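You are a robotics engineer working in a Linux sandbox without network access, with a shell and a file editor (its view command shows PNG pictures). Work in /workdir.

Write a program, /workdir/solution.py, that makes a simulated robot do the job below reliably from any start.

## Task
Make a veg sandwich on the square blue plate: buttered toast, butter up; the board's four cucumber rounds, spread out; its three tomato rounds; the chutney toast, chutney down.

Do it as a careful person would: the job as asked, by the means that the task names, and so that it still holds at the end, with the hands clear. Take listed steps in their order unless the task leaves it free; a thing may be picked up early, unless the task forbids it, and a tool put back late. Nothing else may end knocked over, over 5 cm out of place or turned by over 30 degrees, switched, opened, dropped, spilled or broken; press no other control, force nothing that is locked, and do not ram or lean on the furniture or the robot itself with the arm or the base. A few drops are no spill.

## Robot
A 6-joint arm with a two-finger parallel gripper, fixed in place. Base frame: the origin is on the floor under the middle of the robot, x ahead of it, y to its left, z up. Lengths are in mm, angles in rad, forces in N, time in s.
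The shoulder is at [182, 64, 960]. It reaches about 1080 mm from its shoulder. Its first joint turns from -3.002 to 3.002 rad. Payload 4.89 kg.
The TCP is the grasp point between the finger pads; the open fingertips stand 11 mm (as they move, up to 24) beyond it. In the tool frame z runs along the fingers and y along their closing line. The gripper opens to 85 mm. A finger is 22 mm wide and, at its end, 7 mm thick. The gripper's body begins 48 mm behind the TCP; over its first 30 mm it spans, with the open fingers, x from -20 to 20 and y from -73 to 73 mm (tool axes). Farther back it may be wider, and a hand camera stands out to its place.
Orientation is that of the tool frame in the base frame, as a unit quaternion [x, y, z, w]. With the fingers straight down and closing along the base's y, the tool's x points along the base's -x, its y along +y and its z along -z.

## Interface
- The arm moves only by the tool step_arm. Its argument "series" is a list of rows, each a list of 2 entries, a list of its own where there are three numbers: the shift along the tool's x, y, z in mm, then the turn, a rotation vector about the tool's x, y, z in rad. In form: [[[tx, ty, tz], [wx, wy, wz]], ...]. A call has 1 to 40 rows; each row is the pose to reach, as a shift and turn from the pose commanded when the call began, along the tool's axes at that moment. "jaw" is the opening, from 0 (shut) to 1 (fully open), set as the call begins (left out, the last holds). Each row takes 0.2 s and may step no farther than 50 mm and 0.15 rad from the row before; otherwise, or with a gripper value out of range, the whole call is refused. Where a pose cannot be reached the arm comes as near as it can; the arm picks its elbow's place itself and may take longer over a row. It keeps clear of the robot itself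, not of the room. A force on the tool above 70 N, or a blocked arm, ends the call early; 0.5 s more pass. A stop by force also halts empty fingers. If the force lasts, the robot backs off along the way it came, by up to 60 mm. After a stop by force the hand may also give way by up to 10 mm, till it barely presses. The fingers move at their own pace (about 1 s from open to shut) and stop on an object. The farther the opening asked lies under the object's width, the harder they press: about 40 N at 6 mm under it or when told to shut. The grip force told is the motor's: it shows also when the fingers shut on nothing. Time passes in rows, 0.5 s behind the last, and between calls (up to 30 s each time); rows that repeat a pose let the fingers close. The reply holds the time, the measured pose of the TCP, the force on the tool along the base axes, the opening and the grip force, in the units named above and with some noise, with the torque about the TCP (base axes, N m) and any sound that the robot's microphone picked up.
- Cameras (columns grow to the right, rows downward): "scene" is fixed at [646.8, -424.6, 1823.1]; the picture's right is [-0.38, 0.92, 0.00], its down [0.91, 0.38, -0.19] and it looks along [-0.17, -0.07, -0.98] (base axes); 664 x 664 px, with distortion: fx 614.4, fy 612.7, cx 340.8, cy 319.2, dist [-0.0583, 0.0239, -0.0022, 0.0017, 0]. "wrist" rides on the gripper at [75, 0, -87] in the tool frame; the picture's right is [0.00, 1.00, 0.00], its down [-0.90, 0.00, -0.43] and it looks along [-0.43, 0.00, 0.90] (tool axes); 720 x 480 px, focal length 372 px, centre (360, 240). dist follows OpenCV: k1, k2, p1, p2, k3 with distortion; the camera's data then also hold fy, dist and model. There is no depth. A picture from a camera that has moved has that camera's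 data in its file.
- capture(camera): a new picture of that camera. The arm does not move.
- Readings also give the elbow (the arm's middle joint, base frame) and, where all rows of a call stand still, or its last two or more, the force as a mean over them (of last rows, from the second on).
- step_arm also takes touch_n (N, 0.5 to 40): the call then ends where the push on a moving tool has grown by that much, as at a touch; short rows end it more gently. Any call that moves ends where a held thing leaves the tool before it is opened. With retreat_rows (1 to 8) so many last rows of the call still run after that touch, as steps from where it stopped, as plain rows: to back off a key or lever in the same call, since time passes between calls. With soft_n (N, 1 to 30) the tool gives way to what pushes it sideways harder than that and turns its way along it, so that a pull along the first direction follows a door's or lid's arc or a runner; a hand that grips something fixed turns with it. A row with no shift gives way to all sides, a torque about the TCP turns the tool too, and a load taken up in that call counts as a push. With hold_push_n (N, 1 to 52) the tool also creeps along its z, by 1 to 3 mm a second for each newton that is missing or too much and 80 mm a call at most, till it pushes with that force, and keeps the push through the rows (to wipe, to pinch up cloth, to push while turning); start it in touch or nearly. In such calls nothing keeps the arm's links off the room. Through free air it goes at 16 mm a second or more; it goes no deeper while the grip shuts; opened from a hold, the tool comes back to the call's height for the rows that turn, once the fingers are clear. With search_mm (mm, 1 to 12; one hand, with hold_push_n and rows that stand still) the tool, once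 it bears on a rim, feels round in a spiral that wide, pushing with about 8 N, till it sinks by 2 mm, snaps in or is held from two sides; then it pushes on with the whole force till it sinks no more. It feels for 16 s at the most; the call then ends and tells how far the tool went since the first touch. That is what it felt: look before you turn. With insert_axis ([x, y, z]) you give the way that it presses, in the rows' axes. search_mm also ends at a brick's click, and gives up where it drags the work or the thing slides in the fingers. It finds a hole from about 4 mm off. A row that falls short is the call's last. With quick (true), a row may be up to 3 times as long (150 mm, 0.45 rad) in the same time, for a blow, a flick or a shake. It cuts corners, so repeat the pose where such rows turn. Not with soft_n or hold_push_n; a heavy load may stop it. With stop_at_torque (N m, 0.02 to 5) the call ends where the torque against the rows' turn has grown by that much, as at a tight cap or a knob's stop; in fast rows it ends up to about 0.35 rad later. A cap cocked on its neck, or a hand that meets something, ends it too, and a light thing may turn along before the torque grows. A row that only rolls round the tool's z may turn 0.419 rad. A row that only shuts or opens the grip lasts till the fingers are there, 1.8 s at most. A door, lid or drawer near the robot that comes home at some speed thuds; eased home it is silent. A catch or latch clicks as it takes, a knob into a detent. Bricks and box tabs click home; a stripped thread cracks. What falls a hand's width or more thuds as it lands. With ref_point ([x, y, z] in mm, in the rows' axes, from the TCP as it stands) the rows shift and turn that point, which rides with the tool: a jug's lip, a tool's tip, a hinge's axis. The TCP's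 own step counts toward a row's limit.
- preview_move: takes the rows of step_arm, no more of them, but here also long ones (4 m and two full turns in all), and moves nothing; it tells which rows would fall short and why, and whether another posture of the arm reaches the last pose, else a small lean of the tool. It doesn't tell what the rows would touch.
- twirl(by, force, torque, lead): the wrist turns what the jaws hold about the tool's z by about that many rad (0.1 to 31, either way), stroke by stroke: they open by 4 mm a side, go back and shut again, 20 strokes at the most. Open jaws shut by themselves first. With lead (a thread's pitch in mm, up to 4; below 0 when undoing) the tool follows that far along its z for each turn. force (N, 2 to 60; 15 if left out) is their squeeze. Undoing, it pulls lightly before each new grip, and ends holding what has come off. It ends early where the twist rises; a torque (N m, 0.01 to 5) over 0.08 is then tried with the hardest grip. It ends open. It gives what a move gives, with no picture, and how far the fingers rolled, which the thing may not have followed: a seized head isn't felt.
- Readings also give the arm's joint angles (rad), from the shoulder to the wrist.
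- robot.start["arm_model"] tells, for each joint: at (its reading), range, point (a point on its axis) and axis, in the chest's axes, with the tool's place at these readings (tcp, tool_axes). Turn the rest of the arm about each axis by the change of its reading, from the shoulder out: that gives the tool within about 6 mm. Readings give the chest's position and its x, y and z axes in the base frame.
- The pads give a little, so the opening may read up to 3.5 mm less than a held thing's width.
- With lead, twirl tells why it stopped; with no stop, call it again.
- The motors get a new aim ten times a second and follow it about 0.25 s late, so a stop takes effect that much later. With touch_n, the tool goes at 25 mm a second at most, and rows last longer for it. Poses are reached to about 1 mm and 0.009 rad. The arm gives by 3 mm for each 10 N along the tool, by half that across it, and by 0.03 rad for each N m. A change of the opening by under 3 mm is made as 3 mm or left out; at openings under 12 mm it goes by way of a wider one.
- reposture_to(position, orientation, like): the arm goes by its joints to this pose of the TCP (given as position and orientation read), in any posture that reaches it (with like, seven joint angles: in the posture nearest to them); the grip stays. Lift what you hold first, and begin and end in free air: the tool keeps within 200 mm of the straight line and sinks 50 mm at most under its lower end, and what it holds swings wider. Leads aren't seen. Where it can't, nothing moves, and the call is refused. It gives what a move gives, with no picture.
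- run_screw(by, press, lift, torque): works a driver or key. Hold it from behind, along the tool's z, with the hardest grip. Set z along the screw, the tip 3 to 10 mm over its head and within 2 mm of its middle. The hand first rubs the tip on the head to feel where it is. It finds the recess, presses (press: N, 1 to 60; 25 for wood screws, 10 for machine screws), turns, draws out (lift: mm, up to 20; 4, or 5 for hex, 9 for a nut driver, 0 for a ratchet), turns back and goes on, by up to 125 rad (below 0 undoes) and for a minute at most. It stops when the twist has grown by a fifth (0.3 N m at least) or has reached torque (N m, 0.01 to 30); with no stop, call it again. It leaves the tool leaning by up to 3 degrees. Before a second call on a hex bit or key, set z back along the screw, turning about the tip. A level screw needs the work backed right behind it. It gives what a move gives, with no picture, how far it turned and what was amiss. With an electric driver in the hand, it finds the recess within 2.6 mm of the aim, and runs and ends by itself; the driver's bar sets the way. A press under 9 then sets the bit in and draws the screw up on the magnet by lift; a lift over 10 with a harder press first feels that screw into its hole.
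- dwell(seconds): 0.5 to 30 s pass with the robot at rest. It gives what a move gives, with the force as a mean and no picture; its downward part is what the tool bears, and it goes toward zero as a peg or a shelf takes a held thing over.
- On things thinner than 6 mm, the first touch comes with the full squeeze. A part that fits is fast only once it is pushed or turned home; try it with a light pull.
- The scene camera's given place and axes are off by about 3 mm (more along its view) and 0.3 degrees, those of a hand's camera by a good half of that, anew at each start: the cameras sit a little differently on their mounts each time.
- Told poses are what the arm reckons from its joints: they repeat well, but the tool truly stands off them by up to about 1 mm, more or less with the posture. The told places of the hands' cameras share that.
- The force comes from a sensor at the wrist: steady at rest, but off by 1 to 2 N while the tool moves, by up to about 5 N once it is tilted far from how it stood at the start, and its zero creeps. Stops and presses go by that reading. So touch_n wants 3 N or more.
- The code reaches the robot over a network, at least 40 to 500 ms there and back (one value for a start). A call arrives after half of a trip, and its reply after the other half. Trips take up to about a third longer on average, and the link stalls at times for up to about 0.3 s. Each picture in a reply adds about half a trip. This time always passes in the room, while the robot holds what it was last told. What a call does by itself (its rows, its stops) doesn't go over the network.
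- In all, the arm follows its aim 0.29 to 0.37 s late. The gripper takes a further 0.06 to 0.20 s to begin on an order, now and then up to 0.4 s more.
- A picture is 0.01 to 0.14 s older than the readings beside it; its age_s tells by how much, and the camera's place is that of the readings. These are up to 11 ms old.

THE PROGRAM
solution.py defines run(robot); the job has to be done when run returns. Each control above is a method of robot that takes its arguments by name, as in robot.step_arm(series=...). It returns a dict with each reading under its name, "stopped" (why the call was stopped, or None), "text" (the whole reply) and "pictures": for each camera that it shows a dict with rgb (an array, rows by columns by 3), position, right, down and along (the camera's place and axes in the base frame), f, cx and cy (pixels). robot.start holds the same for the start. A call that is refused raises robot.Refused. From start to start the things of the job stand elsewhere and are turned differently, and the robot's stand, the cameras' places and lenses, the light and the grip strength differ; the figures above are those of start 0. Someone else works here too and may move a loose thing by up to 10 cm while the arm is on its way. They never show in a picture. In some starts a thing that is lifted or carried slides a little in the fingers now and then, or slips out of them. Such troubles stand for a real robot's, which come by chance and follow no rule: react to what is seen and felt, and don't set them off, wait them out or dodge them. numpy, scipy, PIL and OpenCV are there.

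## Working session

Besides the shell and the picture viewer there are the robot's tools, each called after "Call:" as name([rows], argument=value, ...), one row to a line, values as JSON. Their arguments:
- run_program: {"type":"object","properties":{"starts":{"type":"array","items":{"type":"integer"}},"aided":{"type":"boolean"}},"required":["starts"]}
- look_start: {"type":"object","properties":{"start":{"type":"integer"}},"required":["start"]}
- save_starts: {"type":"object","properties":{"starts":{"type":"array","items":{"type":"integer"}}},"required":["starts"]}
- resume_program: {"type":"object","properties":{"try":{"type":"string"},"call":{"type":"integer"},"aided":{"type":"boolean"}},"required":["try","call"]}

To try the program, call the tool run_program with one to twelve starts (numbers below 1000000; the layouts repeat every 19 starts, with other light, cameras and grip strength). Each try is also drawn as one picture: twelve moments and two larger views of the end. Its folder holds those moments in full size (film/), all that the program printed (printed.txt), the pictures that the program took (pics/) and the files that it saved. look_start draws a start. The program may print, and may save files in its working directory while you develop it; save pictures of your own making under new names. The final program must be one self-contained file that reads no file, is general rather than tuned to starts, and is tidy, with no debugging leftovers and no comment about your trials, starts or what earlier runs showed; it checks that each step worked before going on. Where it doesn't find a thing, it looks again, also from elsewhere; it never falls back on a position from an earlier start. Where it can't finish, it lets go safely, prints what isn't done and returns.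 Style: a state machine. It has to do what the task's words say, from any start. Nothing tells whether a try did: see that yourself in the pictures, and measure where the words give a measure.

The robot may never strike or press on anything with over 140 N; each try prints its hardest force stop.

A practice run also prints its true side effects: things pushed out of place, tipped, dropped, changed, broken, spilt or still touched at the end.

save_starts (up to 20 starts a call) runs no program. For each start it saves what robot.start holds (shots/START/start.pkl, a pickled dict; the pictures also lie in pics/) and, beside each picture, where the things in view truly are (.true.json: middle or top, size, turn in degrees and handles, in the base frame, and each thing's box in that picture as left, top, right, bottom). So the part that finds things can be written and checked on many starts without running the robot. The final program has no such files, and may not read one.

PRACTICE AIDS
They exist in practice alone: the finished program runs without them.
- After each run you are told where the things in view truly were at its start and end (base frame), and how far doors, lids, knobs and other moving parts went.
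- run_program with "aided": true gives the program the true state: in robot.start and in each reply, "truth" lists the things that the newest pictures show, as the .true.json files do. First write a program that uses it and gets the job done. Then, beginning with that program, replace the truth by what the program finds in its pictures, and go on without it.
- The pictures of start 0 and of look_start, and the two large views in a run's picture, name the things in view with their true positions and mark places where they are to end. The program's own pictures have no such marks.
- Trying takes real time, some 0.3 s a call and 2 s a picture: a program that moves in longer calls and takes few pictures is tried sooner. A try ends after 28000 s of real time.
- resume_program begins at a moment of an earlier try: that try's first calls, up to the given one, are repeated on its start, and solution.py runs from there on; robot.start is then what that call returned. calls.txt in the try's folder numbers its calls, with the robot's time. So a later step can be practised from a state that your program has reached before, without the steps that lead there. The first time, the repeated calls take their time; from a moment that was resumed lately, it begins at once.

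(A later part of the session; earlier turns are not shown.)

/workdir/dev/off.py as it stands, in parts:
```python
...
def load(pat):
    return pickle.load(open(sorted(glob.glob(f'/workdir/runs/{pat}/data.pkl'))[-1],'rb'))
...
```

```bash
cd /workdir && cat dev/p5_room.py dev/t_main.py dev/off.py dev/t_margin.py; ls runs | tail -30; nproc; free -g
```

```text
# ------------------------------------------------------------------ the room

PLATE_RIM, PLATE_DEPTH = 7.0, 4.0
CLUTTER_HEIGHT = 60.0
HOUSING = 62.0


class Relief:
    """The height of whatever stands at each spot, widened by a margin."""

    def __init__(self, chart, height, margin):
        steps = np.arange(-int(margin / chart.cell), int(margin / chart.cell) + 1) * chart.cell
        disc = np.hypot(*np.meshgrid(steps, steps)) <= margin
        self.chart, self.height = chart, cv2.dilate(height.astype(np.float32), disc.astype(np.uint8))

    def at(self, points):
        return self.height[self.chart.index(points)]

    def clearance(self, p, R, points):
        """How high the lowest of the tool's points stays over it, for each pose."""
        world = p[..., None, :] + points @ np.swapaxes(R, -1, -2)
        return np.min(world[..., 2] - self.at(world), axis=-1)


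class Room:
    """The table and what is known to stand on it."""

    def __init__(self, plate):
        self.plate, self.table = plate, plate.lowest
        self.board = self.rack = self.clutter = None
        self.toasts, self.loose, self.stack = [], [], []

    def things(self):
        return [slab for slab in (self.plate, self.board, self.rack, *self.toasts, *self.loose, *self.stack) if slab]

    def map_clutter(self, views):
        """Notes where something unknown hides the table top."""
        chart = Chart(self.board.top, 600, 4.0)
        wood, seen = chart.paint(views, self.table, table_brown)
        bare = ndimage.binary_opening(ndimage.binary_closing(wood > 0.3, iterations=2), iterations=2)
        top = np.zeros(bare.shape, np.uint8)
        cv2.fillConvexPoly(top, cv2.convexHull(np.argwhere(bare)[:, ::-1].astype(np.int32)), 1)
        top = ndimage.binary_erosion(top, iterations=3)
        covered = ndimage.binary_fill_holes(top & (seen > 0) & ~bare & ~self.near_known(chart))
        self.clutter = (chart, ndimage.binary_opening(covered, iterations=2) & ~self.near_known(chart), top)

    def near_known(self, chart):
        return np.any([slab.outside(chart.points + UP * slab.top[2]) < (45 if slab.kind is RACK else 12)
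                       for slab in self.things()], axis=0)

    def on_table(self, points):
        chart, _, top = self.clutter
        return top[chart.index(points)]

    def heights(self, chart, without=None):
        height = np.full(chart.points.shape[:2], float(self.table))
        if self.clutter:
            known, covered, _ = self.clutter
            height += CLUTTER_HEIGHT * covered[known.index(chart.points)]
        for slab in self.things():
            if slab is not without:
                face = (slab.top - chart.points) @ slab.normal / slab.normal[2]
                outside = slab.outside(chart.points + face[..., None] * UP)
                if slab.kind is PLATE:
                    face = face - PLATE_DEPTH * (outside < -PLATE_RIM)
                height = np.where(outside < slab.kind.thick * np.tan(slab.tilt), np.maximum(height, face), height)
        return height

    def relief(self, middle, reach, cell, margin, without=None):
        chart = Chart(middle, reach, cell)
        return Relief(chart, self.heights(chart, without), margin)

    def rough_relief(self):
        return self.relief(self.plate.top, 800, 6.0, 24.0)

    def move_plate(self, plate):
        """Notes the plate's new place; what lies on it has gone along."""
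        old = self.plate
        spin = yawed(wrap(bearing(plate.R[:, 0]) - bearing(old.R[:, 0]), np.pi / 2))
        self.plate = Slab(PLATE, plate.top, axes_from(plate.normal, spin @ old.R[:, 1]))
        for slab in self.stack:
            slab.top, slab.R = plate.top + spin @ (slab.top - old.top), spin @ slab.R


# ------------------------------------------------------------------ planning

def leaning(leans, ways=12):
    """Tool directions: straight down, and leaning by these angles all round."""
    around = heading(np.arange(ways) * 2 * np.pi / ways)
    return np.vstack([-UP] + [around * np.sin(lean) - UP * np.cos(lean) for lean in leans])


def orientations(directions, count):
    return axes_from(directions[:, None], heading(np.arange(count) * 2 * np.pi / count)[None]).reshape(-1, 3, 3)


def rolling(arm, p, R):
    return np.abs(arm.kin.roll(p, R) - arm.kin.roll(arm.p, arm.R))


def first_allowed(arm, cost, p, R):
    """The cheapest of the poses that the robot says it can reach, or None; p may hold several places for each R."""
    cost = cost.copy()
    for _ in range(12):
        best = np.argmin(cost)
        if np.isinf(cost[best]):
            break
        if arm.allows([(place, R[best]) for place in p[..., best, :].reshape(-1, 3)]):
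            return best
        cost[(R[..., 2] @ R[best, :, 2] > 0.98) & (R[..., 1] @ R[best, :, 1] > 0.8)] = np.inf
    return None


def finger_points(narrow, wide):
    """Points on the fingers' ends and backs as they go between two openings, in tool axes."""
    points = []
    for gap in (narrow, wide):
        for y, back in ((0, 0), (FINGER_THICK / 2, 0), (FINGER_THICK, 0), (8.5, 10), (10, 20), (13, 28), (16, 36)):
            points += [(x, side * (gap / 2 + y), tip_reach(gap) - back)
                       for x in np.linspace(-0.5, 0.5, 5) * FINGER_WIDTH for side in (-1, 1)]
    return np.array(points)


def plan_look(arm, room, target, distance, baseline, across=None, facing=UP, unlike=None):
    """Two tool poses of one orientation from which the hand camera sees target from either side."""
    relief, hand = room.rough_relief(), hand_points(FULL_GAP)
    R = orientations(leaning((0.2, 0.4, 0.6, 0.8)), 36)
    ahead = np.repeat([0.2, 0.33, 0.46], len(R))
    R = np.tile(R, (3, 1, 1))
    sight = R[..., 2] * np.cos(ahead)[:, None] - R[..., 0] * np.sin(ahead)[:, None]
    for farther in (1.0, 1.25, 1.6):
        middle = target - distance * farther * sight - R @ CAMERA_PLACE
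        p = middle + np.array([-0.5, 0.5])[:, None, None] * baseline * R[..., 1]
        good = np.all(arm.kin.reaches(p, R, spare=12) & (relief.clearance(p, R, hand) > 25), axis=0)
        cost = angle_between(-sight, facing) + 0.5 * angle_between(R[..., 2], -UP) + 0.08 * rolling(arm, middle, R)
        if across is not None:
            cost += 2 * np.linalg.norm(np.cross(R[..., 1], across), axis=-1)
        if unlike is not None:
            cost += R[..., 1] @ unlike[:, 1]
        best = first_allowed(arm, np.where(good, cost, np.inf), p, R)
        if best is not None:
            return sorted(p[:, best], key=lambda place: np.linalg.norm(place - arm.p)), R[best]
    raise Trouble("there is no place to look from")


def plan_grip(arm, room, piece, tried):
    """The tool pose and the opening with which the pads cover most of a round's rim and touch nothing else."""
    kind, middle, normal = piece.kind, piece.middle, piece.normal
    narrow, wide = kind.width - 2, kind.width + 10
    R = orientations(leaning((0.15, 0.3, 0.45, 0.6, 0.75), 16), 36)
    R = R[np.abs(R[..., 1] @ normal) < 0.17]
    R = R[arm.kin.reaches(middle - R[..., 2] * (tip_reach(narrow) - 5), R, spare=2)]
    aside, deep = (a.ravel() for a in np.meshgrid(np.arange(-8, 8.1, 2.0), np.arange(-1, 11, 1.0)))
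    R, aside, deep = np.repeat(R, len(aside), axis=0), np.tile(aside, len(R)), np.tile(deep, len(R))
    tips = middle + R[..., 0] * aside[:, None] + R[..., 2] * deep[:, None]
    p = tips - R[..., 2] * tip_reach(narrow)

    across = unit(R[..., 1] - (R[..., 1] @ normal)[:, None] * normal) * kind.corner
    rim = middle + np.linspace(-0.43, 0.43, 7)[:, None] * kind.thick * normal
    covers = []
    for side in (-1, 1):
        on_pad = (rim + (side * across - tips)[:, None]) @ R
        covers.append(ramp(np.minimum(FINGER_WIDTH / 2 - 1.5 - np.abs(on_pad[..., 0]), -on_pad[..., 2]), 0, 2).mean(-1))
    cover = np.min(covers, axis=0)
    keep = (cover > 0.2) & (cover < 0.9)
    p, R, cover, aside = p[keep], R[keep], cover[keep], aside[keep]

    fingers = finger_points(narrow, wide)
    close, roomy = (room.relief(middle, 90, 1.0, margin, piece).clearance(p, R, fingers) for margin in (1.5, 5.0))
    body = room.relief(middle, 240, 4.0, 12.0, piece).clearance(p, R, hand_points(wide)[8:])
    good = (close > 1.2) & (body > 4) & arm.kin.reaches(p, R) & arm.kin.reaches(p - 40 * R[..., 2], R)
    merit = (np.minimum(cover, 0.65) + 0.15 * (roomy > 1.2) + 0.1 * ramp(body, 4, 20) - 0.008 * np.abs(aside)
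             - 0.25 * angle_between(R[..., 2], -UP) - 0.25 * angle_between(R[..., 2], -normal)
             - 0.6 * np.abs(R[..., 1] @ normal) - 0.02 * rolling(arm, p, R))
    for y in tried:
        merit -= 0.2 * (np.abs(R[..., 1] @ y) > 0.9)
    best = first_allowed(arm, np.where(good, -merit, np.inf), p, R) if good.any() else None
    if best is None:
        raise Trouble(f"no grip reaches a {kind.name}")
    return p[best], R[best], wide


def plan_release(arm, room, held, spot):
    """The tool pose that lays a round, given in tool axes, on a spot; its fingers clear of the neighbours."""
    kind = held.kind
    pitch = np.clip(np.arctan2(held.normal[0], -held.normal[2]), -0.55, 0.55)
    R = orientations(-UP[None], 48) @ turn([0, 1, 0], pitch * (abs(pitch) > 0.12))
    p = spot + UP * (kind.thick / 2 + 1.0) - R @ held.middle
    fingers = finger_points(kind.width - 1, kind.width + 6)
    clearances = np.array([room.relief(spot, 90, 1.0, margin).clearance(p, R, fingers) for margin in (1.0, 2.5, 4.0, 6.0)])
    lift = np.maximum(0, 1.0 - clearances)
    p = p + UP * lift[0][:, None]
    body = room.relief(spot, 240, 4.0, 12.0).clearance(p, R, hand_points(kind.width + 6)[8:])
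    good = (body > 4) & arm.kin.reaches(p, R) & arm.kin.reaches(p + 40 * UP, R)
    best = first_allowed(arm, np.where(good, lift.sum(0) + lift[0] + 0.5 * rolling(arm, p, R), np.inf), p, R)
    if best is None:
        raise Trouble(f"no pose lays a {kind.name} down")
    return p[best], R[best]


GRIP_DEPTH = 20.0
TOAST_GAP, TOAST_RELEASE = 12.0, 40.0


def toast_points():
    """Points on a toast in the hand, in tool axes."""
    near = tip_reach(TOAST_GAP) - GRIP_DEPTH
    return np.array(list(itertools.product((-52, 0, 52), (-6.5, 6.5), (near, near + 52, near + TOAST.length))))


def toast_in_hand(up):
    """The toast as the fingers take it; up tells whether the tool's y (1) or its opposite (-1) is to end on top."""
    middle = tip_reach(TOAST_GAP) - GRIP_DEPTH + TOAST.length / 2
    return Slab(TOAST, np.array([0, up * TOAST.thick / 2, middle]), axes_from([0, up, 0], UP))


def plan_laying(spot, forward, up, slopes):
    """Tool poses that lay a toast round spot: from hanging to tilted, far edge down, lower finger down, and out."""
    def sloping(slope):
        return axes_from(forward * np.cos(slope) - UP * np.sin(slope), (forward + UP) * up)

    first, second = map(sloping, slopes)
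    far_edge = spot + forward * (TOAST.length / 2 - 4)
    set_down = far_edge + first @ [0, up * TOAST.thick / 2, GRIP_DEPTH - TOAST.length - tip_reach(TOAST_GAP)]
    tilting = [(set_down + UP * (60 + 75 * np.sin(slope - slopes[0])), sloping(slope))
               for slope in np.linspace(np.pi / 2, slopes[0], 5)]
    fingertip = spot + 3 * UP - forward * (TOAST.length / 2 - GRIP_DEPTH + 9)
    lowered = fingertip + second @ [0, up * (TOAST_RELEASE / 2 + FINGER_THICK), -tip_reach(TOAST_RELEASE)]
    return tilting + [(set_down, first), (lowered, second), (lowered - 22 * forward + 2 * UP, second)]


def laying_clearance(arm, room, poses):
    """How far the hand and the wrist keep from everything while a toast is laid."""
    p, R = (np.array(part) for part in zip(*poses))
    if not arm.kin.reaches(p, R).all():
        return -np.inf
    hand = np.vstack([finger_points(TOAST_RELEASE, TOAST_RELEASE)[40:70], hand_points(TOAST_RELEASE)[4:]])
    wrist = arm.kin.wrist_points(p, R)
    return min(room.relief(room.plate.top, 420, 2.0, 6.0).clearance(p[-2:], R[-2:], hand).min(),
               np.min(wrist[..., 2] - HOUSING - room.rough_relief().at(wrist)))
import pickle,time as _time
_LOG=[];_PICS=[]
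def _fmt(v):
    if isinstance(v,Slab): return f'{v.kind.name[:5]}{np.round(v.middle,1).tolist()} t{np.degrees(v.tilt):.0f} y{np.degrees(bearing(v.R[:,0])):.0f} s{v.score:.2f}'
    if isinstance(v,View): return ''
    if isinstance(v,np.ndarray): return str(np.round(v.astype(float),2).tolist())
    if isinstance(v,dict): return '{'+' '.join(f'{k}={_fmt(x)}' for k,x in v.items())+'}'
    if isinstance(v,(list,tuple)): return '['+', '.join(map(_fmt,v))+']'
    if isinstance(v,(float,np.floating)): return f'{v:.2f}'
    return str(v)
class _Spy:
    def __init__(s,robot): s.r=robot; s.start=robot.start; s.Refused=robot.Refused; s.n=0; s.last=robot.start; s.truth=None; s.trace=None; s.prev=85; s.t=0; s.state=''
    def __getattr__(s,name):
        def call(**k):
            rep=getattr(s.r,name)(**k); s.n+=1
            if name=='capture':
                s.truth=rep.get('truth')
                _PICS.append(dict(tag=s.state,cam=k['camera'],pic=rep['pictures'][k['camera']],truth=s.truth,p=np.array(s.last['position']),R=Rotation.from_quat(s.last['orientation']).as_matrix(),gap=s.last['finger_gap'],n=s.n))
            elif name=='preview_move':
                if 'would fall short' in rep: _LOG.append('      preview '+rep['text'][rep['text'].index('('):][:70])
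            elif 'position' in rep:
                if 'out of reach' in rep['text']: _LOG.append(f'      #{s.n} '+[l for l in rep['text'].splitlines() if 'out of reach' in l][0][45:200])
                s.last=rep
                if s.trace is not None:
                    if name=='dwell': s.trace+=f",{rep['grip_force']}"
                    elif k.get('jaw',1)*85<s.prev: s.trace+=f" {k['jaw']*85:.2f}:{rep['finger_gap']}{'T' if rep['time_s']-s.t>1.45 else ''}{'!' if rep['stopped'] else ''}/{rep['grip_force']}"
                s.t=rep['time_s']
                if 'jaw' in k: s.prev=k['jaw']*85
                if rep['stopped']: _LOG.append(f'      #{s.n} stopped: {rep["stopped"][:70]} F={rep["ft_force"]} p={rep["position"]}')
                if rep['grip_force']>7: _LOG.append(f'      #{s.n} GRIP {rep["grip_force"]} gap {rep["finger_gap"]}')
                if rep.get('sound') or 'thud' in rep['text']: _LOG.append(f'      #{s.n} SOUND {rep["text"][-200:]}')
            return rep
        return call
def run(robot,prepare=None):
    spy=_Spy(robot); job=Sandwich(spy)
    def note(**k):
        o='    '+' '.join(f'{a}={_fmt(v)}' for a,v in k.items() if not isinstance(v,View))
        for v in k.values():
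            if isinstance(v,Slab) and spy.truth and v.top[2]>500:
                T=[t for t in spy.truth if v.kind.name.replace('top crust','toast').replace('plate','blue plate') in t['name'] and 'tilt' in t]
                c=v.middle-UP*52.5*(v.kind is CRUST)
                if T:
                    t=min(T,key=lambda t:np.linalg.norm(t['centre']-c)); o+=f'  <err {np.round(c-t["centre"],1).tolist()} t{t["tilt"]:.0f} y{t["yaw"]:.0f}>'
        _LOG.append(o)
    job.note=note
    pinch=job.arm.pinch
    def traced(*a):
        spy.trace=''; r=pinch(*a); _LOG.append('    pinch '+' '.join(spy.trace.split()[-7:])); spy.trace=None; return r
    job.arm.pinch=traced
    for st in State:
        name=st.name.lower()
        if hasattr(job,name):
            def wrapped(f=getattr(job,name),name=name):
                spy.state=name
                if name!='choose': _LOG.append(f'#{spy.n} {name} (pic {len(_PICS)})')
                try: r=f()
                except Exception as e:
                    _LOG.append(f'  !! TROUBLE {e}'); raise
                if name=='survey':
                    m=job.room; note(table=m.table,plate=m.plate); note(board=m.board); note(toasts=m.toasts); note(loose=[f'{x.kind.name[0]}{np.round(x.top[:2]).astype(int).tolist()}{x.score:.2f}' for x in m.loose])
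                return r
            setattr(job,name,wrapped)
    try: job.run()
    finally:
        open('log.txt','w').write('\n'.join(_LOG)+'\n'); pickle.dump(_PICS,open('data.pkl','wb'))
        print('troubles:',[l[13:] for l in _LOG if '!! TROUBLE' in l])
import pickle,glob,sys,json,time
for f in sorted(glob.glob('/workdir/dev/p[0-9]_*.py')): exec(compile(open(f).read(),f,'exec'))
def load(pat):
    return pickle.load(open(sorted(glob.glob(f'/workdir/runs/{pat}/data.pkl'))[-1],'rb'))
def grid(ims,cols,path='/tmp/m.png',scale=1):
    h=max(i.shape[0] for i in ims); w=max(i.shape[1] for i in ims)
    ims=[np.pad(i if i.ndim==3 else np.dstack([i]*3),((0,h-i.shape[0]),(0,w-i.shape[1]),(0,0))) for i in ims]
    while len(ims)%cols: ims.append(ims[0]*0)
    g=np.vstack([np.hstack(ims[i:i+cols]) for i in range(0,len(ims),cols)])
    if scale!=1: g=cv2.resize(g,None,fx=scale,fy=scale,interpolation=cv2.INTER_AREA if scale<1 else cv2.INTER_CUBIC)
    cv2.imwrite(path,g[...,::-1])
def crop(v,p,r,im=None):
    im=v.rgb if im is None else im
    u=np.round(v.project(p)).astype(int)
    return np.pad(im,((r,r),(r,r))+((0,0),)*(im.ndim-2))[max(u[1],0):u[1]+2*r,max(u[0],0):u[0]+2*r]
def shot(n):
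    s=pickle.load(open(f'/workdir/shots/{n}/start.pkl','rb'))
    T=json.load(open(f'/workdir/shots/{n}/pics/000_scene.true.json'))
    return s,(T if isinstance(T,list) else T['things'])
def mk(d):
    v=View(d['pic'])
    if d['tag']!='scene' and 'gap' in d: hide_hand(v,d['p'],d['R'],d['gap'])
    return v
def draw(v,s,im=None,col=(255,255,0),k=1):
    im=v.rgb.copy() if im is None else im
    f,_=outline(s.kind)
    for dz in (0,s.kind.thick):
        for u in v.project(s.top+f@s.R[:,:2].T-s.normal*dz):
            x,y=np.round((u+0.5)*k-0.5).astype(int)
            if 0<=x<im.shape[1] and 0<=y<im.shape[0]: im[y,x]=col if dz==0 else (0,255,255)
    return im
import pickle
def run(robot):
    arm=Arm(robot); out=[]
    T=robot.capture(camera='scene')['truth']
    rounds=[t for t in T if 'round' in t['name']]
    todo=[t for t in rounds if t['tilt']<1 and t['centre'][2]>770]+[t for t in T if 'toast' in t['name'] and 'rack' not in t['name']]
    n=0
    for t in todo:
        c=np.array(t['centre'],float)
        if 'round' in t['name']:
            if n>=3: continue
            w=41 if 'cuc' in t['name'] else 44; p=level(c)+UP*(773.5+tip_reach(w-2)); R=orientations(-UP[None],24); a=w+1.6
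            ok=arm.kin.reaches(p,R)&arm.kin.reaches(p+130*UP,R)
            if not ok.any(): continue
            R=R[np.argmin(np.where(ok,rolling(arm,p,R),np.inf))]; n+=1
        else:
            w=13; p=c+UP*(52.5+tip_reach(12)-20); R=axes_from(-UP,heading(np.radians(t['yaw']+90))); a=13.6
            if not arm.kin.reaches(p,R): R=R@np.diag([-1,-1,1])
        arm.through([(level(arm.p)+UP*930,arm.R),(level(p)+UP*930,R),(p+15*UP,R)],gap=w+12)
        arm.move(p,R,shift=4)
        rec=[]
        while a>w-5:
            arm.set_gap(a); g=[(arm.gap,arm.grip)]; st=arm.stopped
            while len(g)<2 or (len(g)<6 and max(x[1] for x in g)>0.25):
                arm.read(robot.dwell(seconds=0.5)); g.append((arm.gap,arm.grip))
            rec.append((a,bool(st),g)); gap,f=np.mean(g,0)
            arm.set_gap(a+4.5)
            if st or max(x[1] for x in g)>4: break
            if len(rec)>1 and f<0.2 and gap<a+0.3 and any(np.mean(r[2],0)[1]>0.6 for r in rec): break
            a=a-0.12 if any(np.mean(r[2],0)[1]>0.25 for r in rec) else min(a-0.25,gap-0.45)
        out.append((t['name'],rec)); pickle.dump(out,open('margin.pkl','wb'))
        arm.set_gap(w+10)
014_start22
015_start12
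015_start22
015_start34
016_start12
016_start22
017_start22
018_start22
019_start22
020_start22
021_start22
022_start22
023_start22
024_start22
025_start38
025_start39
025_start40
025_start43
025_start44
025_start45
025_start46
025_start47
025_start51
025_start55
026_start22
026_start43
026_start45
026_start47
026_start50
026_start55
2
               total        used        free      shared  buff/cache   available
Mem:               3           0           3           0           0           3
Swap:              0           0           0
```

```bash
cd /workdir && python3 - <<'E'
import pickle,glob,numpy as np
for f in sorted(glob.glob('runs/026_*/margin.pkl')):
    print(f.split('/')[1])
    for name,rec in pickle.load(open(f,'rb')):
        s=''; first=None
        for a,st,g in rec:
            g=np.array(g); m=g.mean(0)
            if first is None and m[1]>0.25: first=a
            if first is not None: s+=f' {first-a:.2f}:{m[1]:.1f}{"!" if st else ""}'
        print('  ',name[:9],first and round(first,2),s)
E
```

```text
026_start22
   cucumber  39.45  0.00:0.8 0.12:0.4 0.24:0.6 0.36:1.6 0.48:1.0 0.60:1.8 0.72:1.3 0.84:2.1 0.96:1.4!
   cucumber  41.05  0.00:0.3 0.12:0.4 0.24:0.1 0.36:0.1 0.48:0.1 0.60:1.2 0.72:0.7 0.84:0.8 0.96:1.5 1.08:1.1 1.20:2.0 1.32:5.4
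   cucumber  41.3  0.00:1.0 0.12:0.8 0.24:0.2
   buttered  12.75  0.00:1.0 0.12:0.8 0.24:0.2
   chutney t 12.5  0.00:0.9 0.12:1.4 0.24:1.1 0.36:1.1 0.48:1.0 0.60:1.8 0.72:1.0 0.84:2.3 0.96:0.2!
026_start43
   cucumber  41.55  0.00:0.8 0.12:0.2
   cucumber  41.8  0.00:0.3 0.12:0.2 0.24:0.0 0.36:0.1 0.48:0.1 0.60:0.0 0.72:0.1 0.84:1.2 0.96:0.9 1.08:0.7 1.20:1.7 1.32:1.0 1.44:2.0 1.56:4.2
   tomato ro 44.6  0.00:0.7 0.12:0.3 0.24:0.4 0.36:0.1 0.48:0.1 0.60:0.9 0.72:0.8 0.84:0.6 0.96:0.9 1.08:0.1!
   buttered  12.9  0.00:1.0 0.12:0.6 0.24:0.2
   chutney t 12.25  0.00:1.1 0.12:0.8 0.24:1.4 0.36:1.0 0.48:2.0 0.60:5.0
026_start45
   cucumber  40.5  0.00:0.9 0.12:0.7 0.24:1.1 0.36:0.8 0.48:1.2 0.60:1.9 0.72:0.9!
   cucumber  41.85  0.00:0.5 0.12:0.1 0.24:0.2 0.36:0.1 0.48:0.1 0.60:1.0 0.72:0.4 0.84:1.2 0.96:0.7 1.08:1.3 1.20:0.5 1.32:1.5 1.44:1.8 1.56:2.1 1.68:2.3 1.80:2.3 1.92:2.4 2.04:2.0 2.16:2.3 2.28:2.2 2.40:2.2 2.52:2.2 2.64:3.6 2.76:2.7 2.88:4.0
   buttered  12.75  0.00:1.1 0.12:0.2
   chutney t 12.5  0.00:1.1 0.12:0.5 0.24:1.0 0.36:1.0 0.48:1.0 0.60:1.2 0.72:1.0 0.84:1.7 0.96:3.0
026_start47
   cucumber  39.55  0.00:0.9 0.12:0.3 0.24:0.9 0.36:0.6 0.48:1.3 0.60:0.8 0.72:1.1 0.84:1.9 0.96:1.8 1.08:2.1 1.20:2.2 1.32:1.9 1.44:1.8 1.56:5.2
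   cucumber  40.25  0.00:0.8 0.12:0.6 0.24:1.1 0.36:0.2 0.48:1.0 0.60:0.6 0.72:1.4 0.84:1.6 0.96:1.7 1.08:2.3 1.20:2.0 1.32:1.9 1.44:2.1 1.56:4.6
   tomato ro 42.6  0.00:0.8 0.12:0.6 0.24:0.4 0.36:0.6 0.48:0.5 0.60:0.6 0.72:0.1!
   buttered  13.15  0.00:0.5 0.12:0.1 0.24:0.1 0.36:0.0 0.48:0.1 0.60:0.9 0.72:0.6 0.84:1.0 0.96:0.7 1.08:0.8 1.20:0.8 1.32:0.6!
   chutney t 13.15  0.00:0.3 0.12:0.1 0.24:0.1 0.36:0.1 0.48:0.0 0.60:0.8 0.72:0.6 0.84:1.0 0.96:1.0 1.08:1.0 1.20:0.9 1.32:0.5!
026_start50
   cucumber  40.6  0.00:1.1 0.12:0.7 0.24:0.6 0.36:1.1 0.48:0.4 0.60:1.4 0.72:1.0 0.84:1.6 0.96:0.1!
   tomato ro 44.75  0.00:0.6 0.12:0.6 0.24:0.4 0.36:0.1 0.48:0.7 0.60:0.8 0.72:0.4 0.84:0.9 0.96:0.7 1.08:0.0!
   tomato ro 44.9  0.00:0.6 0.12:0.1
   buttered  13.35  0.00:0.3 0.12:0.1 0.24:0.0 0.36:0.1 0.48:0.1 0.60:0.1 0.72:0.1 0.84:1.0 0.96:1.2 1.08:1.1 1.20:0.9 1.32:1.6 1.44:0.7 1.56:1.4 1.68:2.2 1.80:3.2
   chutney t 12.75  0.00:1.0 0.12:0.4 0.24:0.2 0.36:1.2 0.48:1.0 0.60:1.1 0.72:1.1 0.84:1.5 0.96:0.2!
026_start55
   cucumber  39.55  0.00:0.9 0.12:0.6 0.24:0.7 0.36:1.7 0.48:1.0 0.60:0.5 0.72:1.7 0.84:0.9 0.96:2.1 1.08:1.6!
   cucumber  41.3  0.00:1.2 0.12:0.5 0.24:0.5 0.36:1.1 0.48:0.7 0.60:2.1 0.72:1.2 0.84:2.1 0.96:6.1
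   cucumber  39.3  0.00:1.2 0.12:0.8 0.24:0.5 0.36:1.3 0.48:1.1 0.60:2.1 0.72:1.5!
   buttered  12.5  0.00:1.1 0.12:1.0 0.24:0.6 0.36:1.3 0.48:1.1 0.60:1.7 0.72:1.3 0.84:2.1 0.96:6.5
   chutney t 12.8  0.00:0.8 0.12:0.5 0.24:0.1
```

```bash
cd /workdir && grep -h -A1 "pinch" runs/025_*/log.txt | grep pinch | cut -c1-260 | head -90
```

```text
    pinch 13.60:13.6/0.0,0.0 13.15:12.9/0.3,0.5 12.90:12.9/0.2,0.1 12.45:12.2/1.1,1.6,1.4,0.9,1.1,1.3,1.3,1.2 12.20:12.9/1.2,1.1,1.3,0.4 11.95:12.2/1.6,1.4,1.8,2.1
    pinch 42.60:42.5/0.2,0.0 42.05:42.5/0.0,0.1 41.80:42.5/0.0,0.1 41.55:41.5/0.7,0.5,0.8,0.6,0.4,0.5,0.3,1.0 41.85:42.2/0.9,0.2,1.0,0.5,0.2,0.5,0.6,0.3
    pinch 42.05:42.5/0.2,0.1 41.80:42.5/0.0,0.0 41.55:41.1/0.0,0.0 40.65:40.5/0.1,0.1 40.05:40.5/0.1,0.0 39.80:40.5/0.0,0.1 39.55:39.4/1.0,1.0
    pinch 42.60:42.5/0.1,0.2 42.05:42.5/0.1,0.0 41.80:42.5/0.0,0.1 41.55:41.5/1.4,0.5
    pinch 42.60:42.5/0.0,0.1 42.05:42.5/0.1,0.1 41.80:42.5/0.0,0.0 41.55:41.1/0.1,0.0 40.65:40.5/0.9,0.7,1.2
    pinch 45.60:45.2/0.1,0.0 44.75:45.2/0.0,0.2 44.50:44.5/0.0,0.2 44.05:44.5/0.1,0.2 43.80:44.5/0.1,0.0 43.55:43.5/0.9,0.7,0.6,0.6,0.9 43.85:43.5/0.8,0.4,0.7,0.5,0.6,0.8,0.5,0.6
    pinch 42.05:42.5/0.2,0.0 41.80:42.5/0.1,0.1 41.55:41.1/0.0,0.2 40.65:40.5T/0.1,0.0 40.05:40.5/0.2,0.1 39.80:40.5/0.1,0.0 39.55:39.1/0.0,0.1
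    pinch 44.50:44.5/0.1,0.0 44.05:44.5/0.1,0.0 43.80:44.5/0.0,0.0 43.55:43.5/0.8,0.3,0.7,0.3,0.3,0.1,0.8,0.3 43.30:43.5/0.2,0.1 43.05:43.5/0.6,0.3,0.3,0.2,0.6,0.5,0.2,0.4 42.80:43.2/0.6,1.8
    pinch 45.60:45.9/0.1,0.2 45.35:45.9/0.0,0.2 45.10:44.9/0.0,0.0 44.45:44.9/0.0,0.1 44.20:43.9/0.1,0.0 43.45:43.9/0.1,0.1 43.20:43.2/1.2,1.1
    pinch 13.60:13.6/0.0,0.0 13.15:13.6/0.1,0.0 12.90:12.9/0.6,1.5,1.5,1.3,0.8,1.0 12.65:12.9/0.1,0.1 12.40:12.2/1.2,1.5,1.3,1.3,1.5,1.5,1.3,0.9 12.15:12.9/0.6,1.0 11.90:11.9/2.4,2.3
    pinch 13.60:13.3/0.0,0.1 12.85:13.3/0.1,0.2 12.60:12.9T/0.8,1.3,0.4 12.35:12.9/0.8,1.2,0.7 12.10:12.2/0.8,1.8,1.7,1.2,1.9,1.1,1.0,1.0 11.85:11.2/5.4,5.9
    pinch 42.60:42.7/0.1,0.1 42.25:42.0/0.1,0.1 41.55:42.0/0.1,0.1 41.30:42.0/0.0,0.1 41.05:40.9/0.0,0.1 40.45:40.9/0.0,0.0 40.20:39.9/1.1,0.8
    pinch 42.60:43.0/0.1,0.1 42.35:42.0/0.1,0.0 41.55:42.0/0.0,0.1 41.30:41.6/1.2,1.4
    pinch 42.60:42.3/0.0,0.0 41.85:42.3/0.0,0.0 41.60:41.3/0.1,0.1 40.85:41.3/0.2,0.2 40.60:40.9/1.3,0.8
    pinch 42.60:42.3/0.0,0.0 41.85:42.3/0.0,0.1 41.60:41.3/0.2,0.0 40.85:41.3/0.0,0.1 40.60:40.2/0.9,0.2,0.7,0.8,0.7,0.2,0.5,0.6 40.90:41.6/0.0,0.0 40.78:40.9/0.3,1.1,0.1,1.1,1.3
    pinch 45.60:45.1/0.0,0.0 44.65:44.4/0.0,0.1 43.95:44.4/0.1,0.1 43.70:43.0/0.0,0.1 42.55:42.7/0.6,1.1,0.7 42.85:42.7/0.8,0.7,1.7
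    pinch 45.60:45.1/0.0,0.0 44.65:44.4/0.0,0.0 43.95:44.4/0.0,0.0 43.70:44.4T/0.1,0.0 43.45:43.8/0.4,0.6,0.7,0.8,0.7,0.8,1.5 43.75:43.8/0.3,0.8,1.4
    pinch 43.95:44.4/0.0,0.1 43.70:44.4/0.1,0.1 43.45:43.0/0.1,0.0 42.55:42.3/0.2,1.0,0.8,0.6,1.0 42.85:42.3/0.5,0.0,0.3,0.3,0.3,0.5,0.4,0.7 42.73:42.3/0.0,0.1 41.85:42.0/1.1,1.2
    pinch 13.60:13.3/0.1,0.1 12.85:13.3/0.0,0.0 12.60:12.2/0.4,0.9 12.35:12.9/1.0,1.2,1.3,0.9,0.7 12.10:12.2/1.6,1.4,1.6,0.8,1.6,1.8,1.7,1.8
    pinch 13.60:13.9/0.1,0.1 13.35:12.7/0.3,0.2 12.25:12.4/0.7,1.2 12.00:12.4/1.1,1.2,1.1,1.1,1.0 11.75:12.1/1.5,1.9,1.1,2.0,1.5,1.7,0.9,1.8
    pinch 42.05:42.5/0.0,0.1 41.80:42.5/0.0,0.1 41.55:41.2/0.0,0.1 40.75:41.2/0.0,0.0 40.50:40.3/0.1,0.0 39.85:40.3/0.1,0.0 39.60:39.7/1.0,1.4
    pinch 42.60:42.5/0.1,0.1 42.05:42.5/0.0,0.1 41.80:42.5/0.1,0.1 41.55:41.2/0.1,0.0 40.75:41.2/0.2,0.0 40.50:40.9/1.5,1.9
    pinch 42.60:42.5/0.0,0.1 42.05:42.5/0.1,0.0 41.80:42.5/0.1,0.0 41.55:41.5/0.6,0.0,0.3,0.8,0.4,0.8,0.0,1.0 41.85:41.9/0.8,0.5,0.1,1.2,1.0
    pinch 41.80:42.5/0.2,0.1 41.55:41.5/0.8,0.0,0.4,0.8,0.0,0.6,0.9,0.3 41.85:42.5/0.0,0.1 41.73:41.5/0.1,0.0 41.05:41.5/0.2,0.0 40.93:41.5/0.0,0.0 40.81:40.9/1.8,1.7
    pinch 45.35:45.9/0.1,0.0 45.10:45.0/0.1,0.0 44.55:45.0/0.0,0.1 44.30:45.0/0.1,0.0 44.05:44.0/1.1,0.4,0.5,0.1,0.6,0.6,0.6,0.7 44.35:45.0/0.0,0.0 44.23:44.3/0.8,0.5,0.9,0.6,0.3,0.3,1.0,0.5
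    pinch 45.60:45.9/0.1,0.0 45.35:45.3/0.1,0.0 44.85:45.3/0.1,0.2 44.60:45.3/0.2,0.0 44.35:44.3T/0.5,0.2,0.0,0.5,0.7,0.4,0.9,0.8 44.65:44.3/0.9,0.3,0.8,0.4,0.6,0.9,0.9
    pinch 45.60:45.3/0.1,0.1 44.85:45.3/0.1,0.1 44.60:44.3/0.1,0.0 43.85:44.3/0.1,0.0 43.60:43.1/0.1,0.0 42.65:43.1/0.0,0.1 42.40:42.8/1.3,1.0
    pinch 13.15:13.6/0.1,0.0 12.90:12.7/1.3,0.6 12.65:12.7/0.7,1.0 12.40:12.4/1.4,0.9,0.3 12.15:12.7/0.9,1.0 11.90:12.1/1.9,1.0,0.8,1.4,1.6,1.7,0.9,1.6 11.65:11.2/4.4,4.5
    pinch 13.60:13.2T/0.0,0.0 12.75:13.2T/0.1,0.1 12.50:12.7T/0.4,1.2 12.25:12.7/0.7,0.1 12.00:12.5/0.7,0.9 11.75:12.5T/1.5,1.8,1.7,1.6,1.3,2.1
    pinch 41.70:42.4T/0.0,0.1 41.45:41.2T/0.1,0.1 40.75:41.2T/0.2,0.0 40.50:40.5T/0.1,0.0 40.05:40.5T/0.0,0.1 39.80:40.5T/0.1,0.1 39.55:40.0/1.0,1.1
    pinch 42.60:42.4T/0.0,0.0 41.95:42.4T/0.0,0.0 41.70:42.4T/0.0,0.1 41.45:41.2T/0.2,0.0 40.75:40.5T/0.1,0.2 40.05:40.5T/0.1,0.1 39.80:40.0T/1.1,1.2
    pinch 38.90:38.8T/0.1,0.2 38.35:38.8T/0.0,0.1 38.10:37.9/0.1,0.0 37.45:37.9T/0.1,0.3,0.2,0.2,0.3,0.1 37.20:37.2T/0.3,0.3,0.3,0.0,0.4,0.0,0.1 36.75:37.2T/0.4,0.1,0.1,0.1,0.1 36.50:36.4T/0.0,0.1
    pinch 42.60:42.4T/0.1,0.1 41.95:42.4T/0.0,0.2 41.70:42.4T/0.1,0.1 41.45:41.2T/0.1,0.1 40.75:41.2T/0.0,0.2 40.50:40.7T/0.5,0.4,0.7,0.4,0.6,0.9,0.7,0.8 40.80:40.7T/0.8,0.8,0.5,0.5,0.2,0.4,0.5,0.1
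    pinch 42.60:42.4T/0.0,0.1 41.95:42.4T/0.0,0.1 41.70:42.4/0.0,0.2 41.45:41.6/0.9,0.2,0.3,0.3,0.9,0.2,0.3,0.5 41.75:41.6T/0.1,0.2 41.15:41.6T/0.1,0.1 41.03:41.2T/0.9,0.3,0.4,0.3,0.9,0.6,1.1,1.3
    pinch 44.50:45.2/0.0,0.0 44.25:44.8/0.1,1.1,0.5,0.5,0.8,0.6,0.9,1.0 44.55:44.8T/0.6,0.5,0.0,0.2,0.2,0.1,0.0,0.2 44.35:44.8T/0.0,0.1 44.23:44.8T/0.1,0.1 44.11:44.8T/0.1,0.1 43.99:44.0T/0.7,1.3
    pinch 43.30:43.3T/0.1,0.5,0.5,0.0,0.2,0.7,0.3,0.5 43.05:43.3T/0.0,0.0 42.80:43.3T/0.0,0.3,0.1,0.1 42.55:42.4T/0.4,1.0,0.0,0.6,0.8,0.3,0.1,0.3 42.30:42.8T/0.2,0.9,0.1,0.7,0.4,0.2,0.3,0.2 42.05:42.0/0.6,0.9,1.0 42.35:42.4T/0.8,0.1,1.0,1.0,1.0
    pinch 43.95:44.4/0.0,0.0 43.70:44.4/0.0,0.1 43.45:43.5T/0.0,0.8,1.0,0.3,0.1,0.6,0.8,0.1 43.75:44.0T/0.7,0.2,0.3,0.1,0.5,0.6,0.8,0.2 43.63:44.0/0.4,0.1,0.2,0.4,0.3,0.2,0.0,0.0 43.51:44.0T/0.1,0.1 43.39:43.3T/0.8,1.2
    pinch 13.60:14.0T/0.0,0.0 13.35:13.2T/0.0,0.0 12.75:13.2T/0.0,0.1 12.50:12.7T/1.0,0.7 12.25:12.7/0.9,0.4 12.00:12.5T/0.8,0.7 11.75:12.5T/1.4,2.3
    pinch 13.15:12.8/1.0,0.2 12.90:12.8/0.0,0.0 12.35:12.4/0.6,1.7,1.1,0.8 12.10:12.8/0.6,1.0 11.85:12.4/0.5,0.8 11.60:12.0/1.1,1.0,1.3,0.9 11.35:12.0/1.4,1.4,2.0,2.2
    pinch 42.60:43.2/0.1,0.0 42.35:42.0/0.0,0.1 41.55:41.2/0.0,0.1 40.75:41.2/0.0,0.0 40.50:40.4/0.1,0.1 39.95:40.4/0.1,0.1 39.70:40.0/1.1,0.9
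    pinch 41.55:42.0/0.1,0.1 41.30:42.0/0.1,0.0 41.05:40.8/0.1,0.1 40.35:40.8/0.0,0.0 40.10:40.4/0.2,0.1 39.75:40.4/0.1,0.0 39.50:40.0/1.0,1.4
    pinch 41.95:42.4/0.1,0.1 41.70:42.4/0.0,0.2 41.45:41.6/0.4,0.4,1.0,0.5,0.5,0.2,0.6,0.5 41.75:41.6/0.1,0.1 41.15:41.6/0.0,0.0 41.03:41.6/0.1,0.0 40.91:41.2/0.9,1.3
    pinch 42.35:42.0/0.1,0.0 41.55:42.0/0.1,0.0 41.30:41.2/0.1,0.0 40.75:41.2/0.0,0.0 40.50:40.0/0.2,0.1 39.55:40.0/0.1,0.1 39.30:39.6/0.8,1.0
    pinch 45.60:45.2/0.1,0.0 44.75:45.2/0.0,0.1 44.50:44.4/0.0,0.1 43.95:44.4/0.0,0.1 43.70:44.4/0.0,0.0 43.45:43.6/1.3,0.7
    pinch 45.60:45.2/0.0,0.0 44.75:45.2/0.1,0.1 44.50:44.8/0.8,0.1,0.0,0.6,0.2,0.8,0.1,0.9 44.25:44.8/0.0,0.4,0.6,0.6,0.3,0.9,0.3,0.5 44.00:44.4/0.7,0.7,1.0 44.30:44.4/0.3,0.7,0.5,0.7,0.9,0.5,0.4,0.8
    pinch 45.60:46.0/0.0,0.1 45.35:45.2/0.1,0.0 44.75:45.2/0.1,0.0 44.50:45.2/0.0,0.0 44.25:44.4/0.8,0.2,0.1,0.7,1.2,0.6,0.8,0.6 44.55:44.8/0.8,0.4,0.6,0.4,0.3,0.6,0.7,0.2
    pinch 45.60:45.2/0.2,0.2 44.75:45.2/0.0,0.1 44.50:44.4/0.0,0.0 43.95:44.4/0.0,0.0 43.70:44.4/0.1,0.0 43.45:43.6/0.8,0.6,1.0 43.75:44.0/0.6,0.5,0.3,0.4,0.3,1.1,0.4,0.2
    pinch 44.50:44.8/0.4,0.6,0.8,0.4,0.1,0.9,0.4,1.1 44.80:44.8/0.2,0.5,0.4,0.3,0.3,0.3,0.2,0.1 44.68:44.8/0.1,0.1 44.35:44.8/0.0,0.0 44.23:44.8/0.1,0.1 44.11:44.8/0.0,0.0 43.99:44.0/0.3,0.1,0.6,0.8,1.0,0.9,0.7,0.6
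    pinch 13.60:13.2/0.1,0.1 12.75:12.8/0.7,0.9 12.50:12.8/0.5,0.3 12.25:12.4/1.1,1.3,0.9,0.9 12.00:12.8/1.0,1.3,1.2,0.8 11.75:8.4T/23.1,0.0
    pinch 13.60:13.2/0.1,0.0 12.75:13.2/0.0,0.1 12.50:12.4/0.0,0.0 11.95:12.4/0.0,0.0 11.70:11.2/0.0,0.1 10.75:10.4T/0.3,0.5
    pinch 13.60:13.6/0.1,0.1 13.15:12.8/0.0,0.0 12.35:12.8/0.1,0.0 12.10:11.6/0.1,0.0 11.15:10.8/0.0,0.0
    pinch 13.60:13.2/0.0,0.1 12.75:12.4/0.1,0.2 11.95:12.4/0.0,0.0 11.70:11.6/0.1,0.1 11.15:11.6/0.1,0.2 10.90:10.4/0.0,0.1
    pinch 13.60:14.0/0.0,0.1 13.35:13.2/0.1,0.0 12.75:13.2/0.0,0.1 12.50:12.0/0.0,0.0 11.55:11.2/0.0,0.1 10.75:10.4/0.1,0.2
    pinch 13.60:14.0/0.1,0.2 13.35:12.8/0.0,0.0 12.35:12.0/0.1,0.0 11.55:12.0/0.0,0.1 11.30:10.8/0.1,0.1
    pinch 13.60:13.9T/0.0,0.1 13.35:13.3/0.0,0.0 12.85:13.3/0.1,0.1 12.60:12.5/0.7,0.7 12.35:12.8/0.4,0.5 12.10:12.5/1.9,1.3,1.7,1.6,1.6,1.8
    pinch 37.95:38.0/0.0,0.1 37.55:38.0/0.1,0.0 37.30:38.0/0.1,0.0 37.05:36.8/0.3,0.3,0.3,0.3,0.1,0.1,0.4,0.5 36.80:36.8/0.0,0.0 36.35:36.8/0.1,0.1 36.10:36.0/0.4,0.3,0.2,0.4,0.4,0.5,0.6,0.0
    pinch 42.60:43.2/0.0,0.0 42.35:42.0/0.0,0.0 41.55:42.0/0.0,0.1 41.30:41.2/1.0,0.5,0.5,0.1,0.1,0.6,0.8,0.1 41.60:41.2/0.0,0.1 40.75:41.2/0.0,0.1 40.63:40.9/1.3,1.3
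    pinch 42.60:42.3/0.0,0.0 41.85:42.3/0.1,0.1 41.60:41.2/0.0,0.0 40.75:41.2/0.2,0.0 40.50:40.9/0.9,0.5,0.9,1.1 40.80:40.9/0.7,0.9,0.6,0.6,1.0
    pinch 42.60:42.3/0.0,0.2 41.85:42.3/0.0,0.1 41.60:41.2/0.0,0.1 40.75:41.2/0.1,0.1 40.50:40.3/0.1,0.1 39.85:40.3/0.0,0.1 39.60:39.7/1.1,0.7
    pinch 42.60:42.3T/0.1,0.1 41.85:42.3/0.1,0.1 41.60:41.2/0.0,0.1 40.75:41.2/0.0,0.0 40.50:40.3/0.8,1.2
    pinch 44.50:44.4/0.1,0.1 43.95:44.4T/0.1,0.1 43.70:44.4/0.1,0.1 43.45:43.2/0.1,0.1 42.75:43.2/0.0,0.0 42.50:42.3/0.5,0.7,0.6,1.4 42.80:42.9/0.6,0.5,0.6,0.7,0.9,0.8,0.1,0.2
    pinch 45.60:45.2T/0.1,0.0 44.75:45.2/0.1,0.0 44.50:44.4/0.0,0.1 43.95:44.4/0.1,0.0 43.70:44.4/0.1,0.1 43.45:43.5/0.4,0.7,0.8,0.8,0.0,0.6,0.3,0.3 43.75:43.5/0.5,0.3,0.5,0.9,1.0,0.2,0.1,0.2
    pinch 44.75:45.2/0.1,0.1 44.50:44.4/0.1,0.1 43.95:44.4/0.1,0.0 43.70:44.4/0.1,0.0 43.45:43.2/0.0,0.0 42.75:43.2/0.2,0.0 42.50:42.9/0.9,0.4,0.9,1.4
    pinch 13.60:13.9T/0.1,0.0 13.35:12.8/0.4,0.1 12.35:12.5/1.4,1.3,1.1,0.7,1.3,1.2,1.1 12.10:12.8/0.9,1.1,0.5 11.85:12.5/1.7,1.6,1.9,1.2,2.0
    pinch 12.25:12.5T/1.0,0.9 12.00:12.5T/0.9,1.1,1.8,1.8,1.1,1.1,1.1,1.4 11.75:13.6T!/0.6,0.2 11.50:12.0T/0.1,0.0 11.25:11.6T/0.8,1.5,0.8 11.00:12.0/0.8,1.4,0.8 10.75:12.0T!/0.1,1.0
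    pinch 12.50:12.5T/0.1,0.0 12.05:12.5T/0.1,0.1 11.80:12.5T/0.2,0.0 11.55:11.6T/0.8,0.6 11.30:11.6T/0.1,0.1 11.05:11.2/1.0,0.9 10.80:11.6/0.9,0.6
    pinch 13.60:13.6T/0.0,0.1 13.15:12.7T/0.0,0.1 12.25:12.0T/0.1,0.0 11.55:12.0T/0.1,0.1 11.30:11.6T/0.9,0.7 11.05:11.6T/0.5,0.4 10.80:11.2T/1.2,1.0,1.2,1.0,1.4,1.6,0.6
    pinch 13.60:14.0T/0.1,0.0 13.35:12.7/0.1,0.0 12.25:12.0T/0.1,0.2 11.55:12.0T/0.1,0.1 11.30:11.6T/0.5,1.2 11.05:11.6T/0.5,0.3 10.80:11.2T/1.3,0.8,1.1,0.3
    pinch 13.60:14.0T/0.1,0.1 13.35:12.7T/0.1,0.0 12.25:12.0T/0.2,0.1 11.55:12.0T/0.0,0.0 11.30:11.6T/1.2,1.3,0.9,0.9 11.05:11.6T/0.7,0.8 10.80:11.2T/1.3,0.9,1.3,0.9,0.8
    pinch 12.90:12.5T/0.1,0.2 12.05:12.5T/0.0,0.1 11.80:11.6T/0.7,0.7 11.55:11.6T/0.0,0.1 11.15:11.2T/0.9,1.3,0.7 10.90:11.6T/0.6,0.5 10.65:11.2T/1.3,0.7,1.0
    pinch 13.60:13.2T/0.0,0.1 12.75:12.5T/0.2,0.1 12.05:12.5T/0.1,0.0 11.80:11.6/0.5,0.0 11.15:11.2T/0.9,1.3,1.4,0.8,1.3,0.6 10.90:11.6T/0.4,1.4 10.65:11.2T/1.3,0.5
    pinch 13.60:14.0T/0.0,0.1 13.35:13.2T/0.2,0.1 12.75:13.2/0.1,0.2 12.50:12.3/1.0,0.7 12.25:12.9/0.7,0.7 12.00:12.3T/2.0,1.5,1.6,1.8
    pinch 37.77:37.5/0.6,0.4,0.4,0.8,0.1,0.3,0.6,0.4 37.65:37.5T/0.5,0.3,0.0,0.2,0.9,0.3,0.6,0.0 37.53:37.5T/0.4,0.2,0.4,0.1,0.4,0.1,0.0,0.1 37.05:36.7T/0.4,0.3,0.2,0.6,0.1,0.5,0.1,0.7 36.93:36.7T/0.5,0.3,0.5,0.4,0.1,0.4,0.3,0.1 36.81:36.7T/0.7,0.4,0.7,0.3,0.1
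    pinch 39.55:40.0T/0.6,0.3,0.2,0.2,0.3,0.3,0.3,0.1 39.30:39.2/0.2,0.1 38.75:39.2T/0.4,0.5,0.1,0.4,0.2,0.1,0.2,0.5 38.50:38.4/0.1,0.0 37.95:38.4T/0.6,0.1,0.2,0.0,0.3,0.1,0.6,0.2 37.70:37.5T/0.6,0.5,0.6,1.0,0.8,0.3,0.6,0.3 38.00:37.5/0.2,0.3,0.8,0.8,0.4,0.4,0
    pinch 39.75:39.5T/0.4,1.2,0.0,0.6,0.3,0.4,0.7,0.2 40.05:40.3/0.4,0.0,0.1,0.0 39.85:39.5T/0.7,0.1,0.5,0.2,0.2,0.4,0.1,0.4 39.73:40.0T/0.3,0.1,0.6,0.1,0.1,0.1,0.6,0.2 39.61:40.0T/0.0,0.5,0.0,0.4,0.2,0.7,0.3,0.4 39.49:40.0T/0.2,0.8,0.7,0.5,0.6,0.0,0.2,0.5 39.
    pinch 39.85:40.3T/0.0,0.0 39.60:39.5/0.6,0.4,0.5,0.4,0.9,0.2,0.1,0.3 39.35:39.5/0.4,0.8,0.7,0.9,0.3,1.0,1.5 39.65:40.0T/0.1,0.2 39.53:40.0/0.4,0.8,0.1,0.4,0.3,0.2,0.1,0.7 39.41:40.0/0.1,0.1 39.29:39.5/1.6,0.9
    pinch 41.70:42.0T/0.0,0.0 41.45:41.2/0.0,0.0 40.75:41.2T/0.0,0.0 40.50:40.3/0.3,0.0,0.2,0.1 39.85:40.3/0.1,0.1 39.60:39.2/0.3,0.2,0.3,0.1,0.2,0.1 38.75:38.9T/1.6,0.9
    pinch 39.35:39.2/0.2,0.0 38.90:39.5/0.1,0.1 38.65:38.4/0.5,0.1,0.2,0.6,0.2,0.1,0.3,0.1 38.40:38.9/1.2,0.1,0.2,0.3,0.4,0.3,0.2,0.1 38.15:38.4/0.2,0.3,0.2,0.2,0.5,0.3,0.6,0.1 37.90:37.5/0.0,0.7,0.9,0.1,0.5,0.1,0.4,0.1 37.65:38.1/1.4,0.9
    pinch 39.05:39.5T/0.1,0.2 38.80:38.9T/0.2,0.1 38.45:38.9T/0.2,0.2 38.20:38.9/0.6,0.5,0.6,0.5,0.5,0.4,1.0,0.2 38.50:38.9T/0.5,0.0,0.4,0.3,0.3,1.0,0.2,0.3 38.38:39.2/1.0,0.5,0.4,0.1,0.2,0.1,0.1,0.0 38.26:38.4/0.3,0.9,0.4,0.6,0.5,0.4,0.4,0.4
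    pinch 38.25:38.4/0.9,0.2,0.1,0.0,0.5,0.4,0.0,0.4 38.00:38.4/0.2,0.2 37.75:37.5/0.5,0.2,0.4,0.2,0.3,0.5,0.0,0.1 37.50:37.5T/0.5,0.3,0.1,0.4,0.1,0.2,0.8,0.1 37.25:35.3T/0.0,0.0 36.40:36.4/0.5,0.5,0.4,0.6,0.2,0.1,0.3,0.1 36.15:36.4T/0.1,0.3,0.4,0.6,0.0,0.2,0.
    pinch 41.60:41.2T/0.0,0.1 40.75:41.2T/0.1,0.0 40.50:40.3/0.0,0.0 39.85:40.3T/0.0,0.1 39.60:39.2/0.1,0.1 38.75:39.2T/0.1,0.1 38.50:38.9T/1.3,1.2
    pinch 42.10:42.0/0.1,0.1 41.55:42.0/0.1,0.1 41.30:40.9T/0.0,0.0 40.45:40.9/0.0,0.1 40.20:40.0/0.4,0.1,0.0,0.1 39.55:40.0/0.0,0.0 39.30:39.2T/0.9,1.1
    pinch 39.55:40.0/0.0,0.0 39.30:39.2/0.3,0.2,0.1,0.1,0.2 38.75:39.2/0.3,0.5,0.6,0.3,0.1,0.1,0.5,0.8 38.50:39.2T/0.4,0.1,0.2,0.7,0.0,0.4,0.2,0.3 38.25:38.4T/0.4,0.2,0.1,0.1,0.3,0.3,0.3,0.2 37.95:38.4/0.6,1.0,0.2,0.3,0.0,0.0,0.2,0.3 37.70:38.1/1.8,2.1
    pinch 38.80:38.9/0.5,0.5,0.3,0.0,0.6,0.3,0.2,0.1 38.55:38.9/0.3,0.5,0.8,0.3,0.1,0.3,0.2,0.0 38.30:38.9/0.2,0.2 38.05:38.1/0.4,1.1,0.8,0.5,0.2,0.3,0.0,0.4 38.35:38.1/0.4,0.3,0.4,0.4,0.1,0.8,0.7,0.4 38.23:38.4/0.3,0.0,0.3,0.1,0.4,0.5,0.5,0.3 38.11:38.4/0.6,0
    pinch 38.75:39.2/0.0,0.0 38.50:38.4T/0.7,0.0,0.5,0.3,0.5,0.3,0.7,0.4 38.25:38.4T/0.0,0.5,0.0,0.0 37.95:38.4T/0.1,0.0 37.70:37.5/0.1,0.3,0.3,0.1,0.1 37.05:37.5/0.0,0.7,0.2,0.6,0.1,0.0,0.1,0.2 36.80:36.4/0.1,0.0
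    pinch 37.30:37.2T/0.1,0.2 36.75:37.2T/0.0,0.2 36.50:36.4/0.6,0.8,0.7,0.6,0.6,1.0 36.80:37.2T/0.4,0.0,0.1,0.2,0.0 36.68:36.4/0.0,0.1 35.95:36.4T/0.3,0.8,0.4,0.4,0.1,0.1,0.2,0.1 35.83:35.6/0.0,0.0
    pinch 38.75:39.2T/0.1,0.1 38.50:38.4/0.1,0.3,0.3,0.1,0.4,0.6,0.4,0.0 38.25:38.4T/0.1,0.0 37.95:38.4T/0.1,0.1 37.70:37.5/0.4,0.7,0.2,0.0,0.1,0.0,0.0 37.05:37.5/0.1,0.2 36.80:36.4/0.0,0.1
    pinch 37.69:38.1/0.1,0.3,0.4,0.0,0.3,0.7,0.3,0.2 37.57:38.1/0.0,0.8,0.5,0.3,0.7,0.5,0.1,0.5 37.45:38.1/0.5,0.4,0.1,0.5,0.2,0.1,0.3,0.2 37.33:37.2T/0.2,0.3,0.1,0.8,0.0,0.1,0.0 36.75:37.2T/0.2,0.1 36.63:37.2T/0.3,0.6,0.2,0.2,0.1,0.1,0.8,0.6 36.51:36.4/0.7,0.
    pinch 13.60:14.0T/0.0,0.1 13.35:12.8T/0.5,0.0 12.35:12.5T/1.3,1.0,1.3,1.0,0.7 12.10:12.8/1.0,1.2,1.0,0.6 11.85:12.0T/1.8,1.8,1.3,2.1
    pinch 42.60:43.2T/0.1,0.2 42.35:42.0/0.1,0.2 41.55:42.0T/0.0,0.1 41.30:41.2T/0.1,0.4,0.4,0.1,0.1,0.0 40.75:41.2/0.0,0.1 40.50:41.2T/0.1,0.2 40.25:40.8T/0.9,1.1
```

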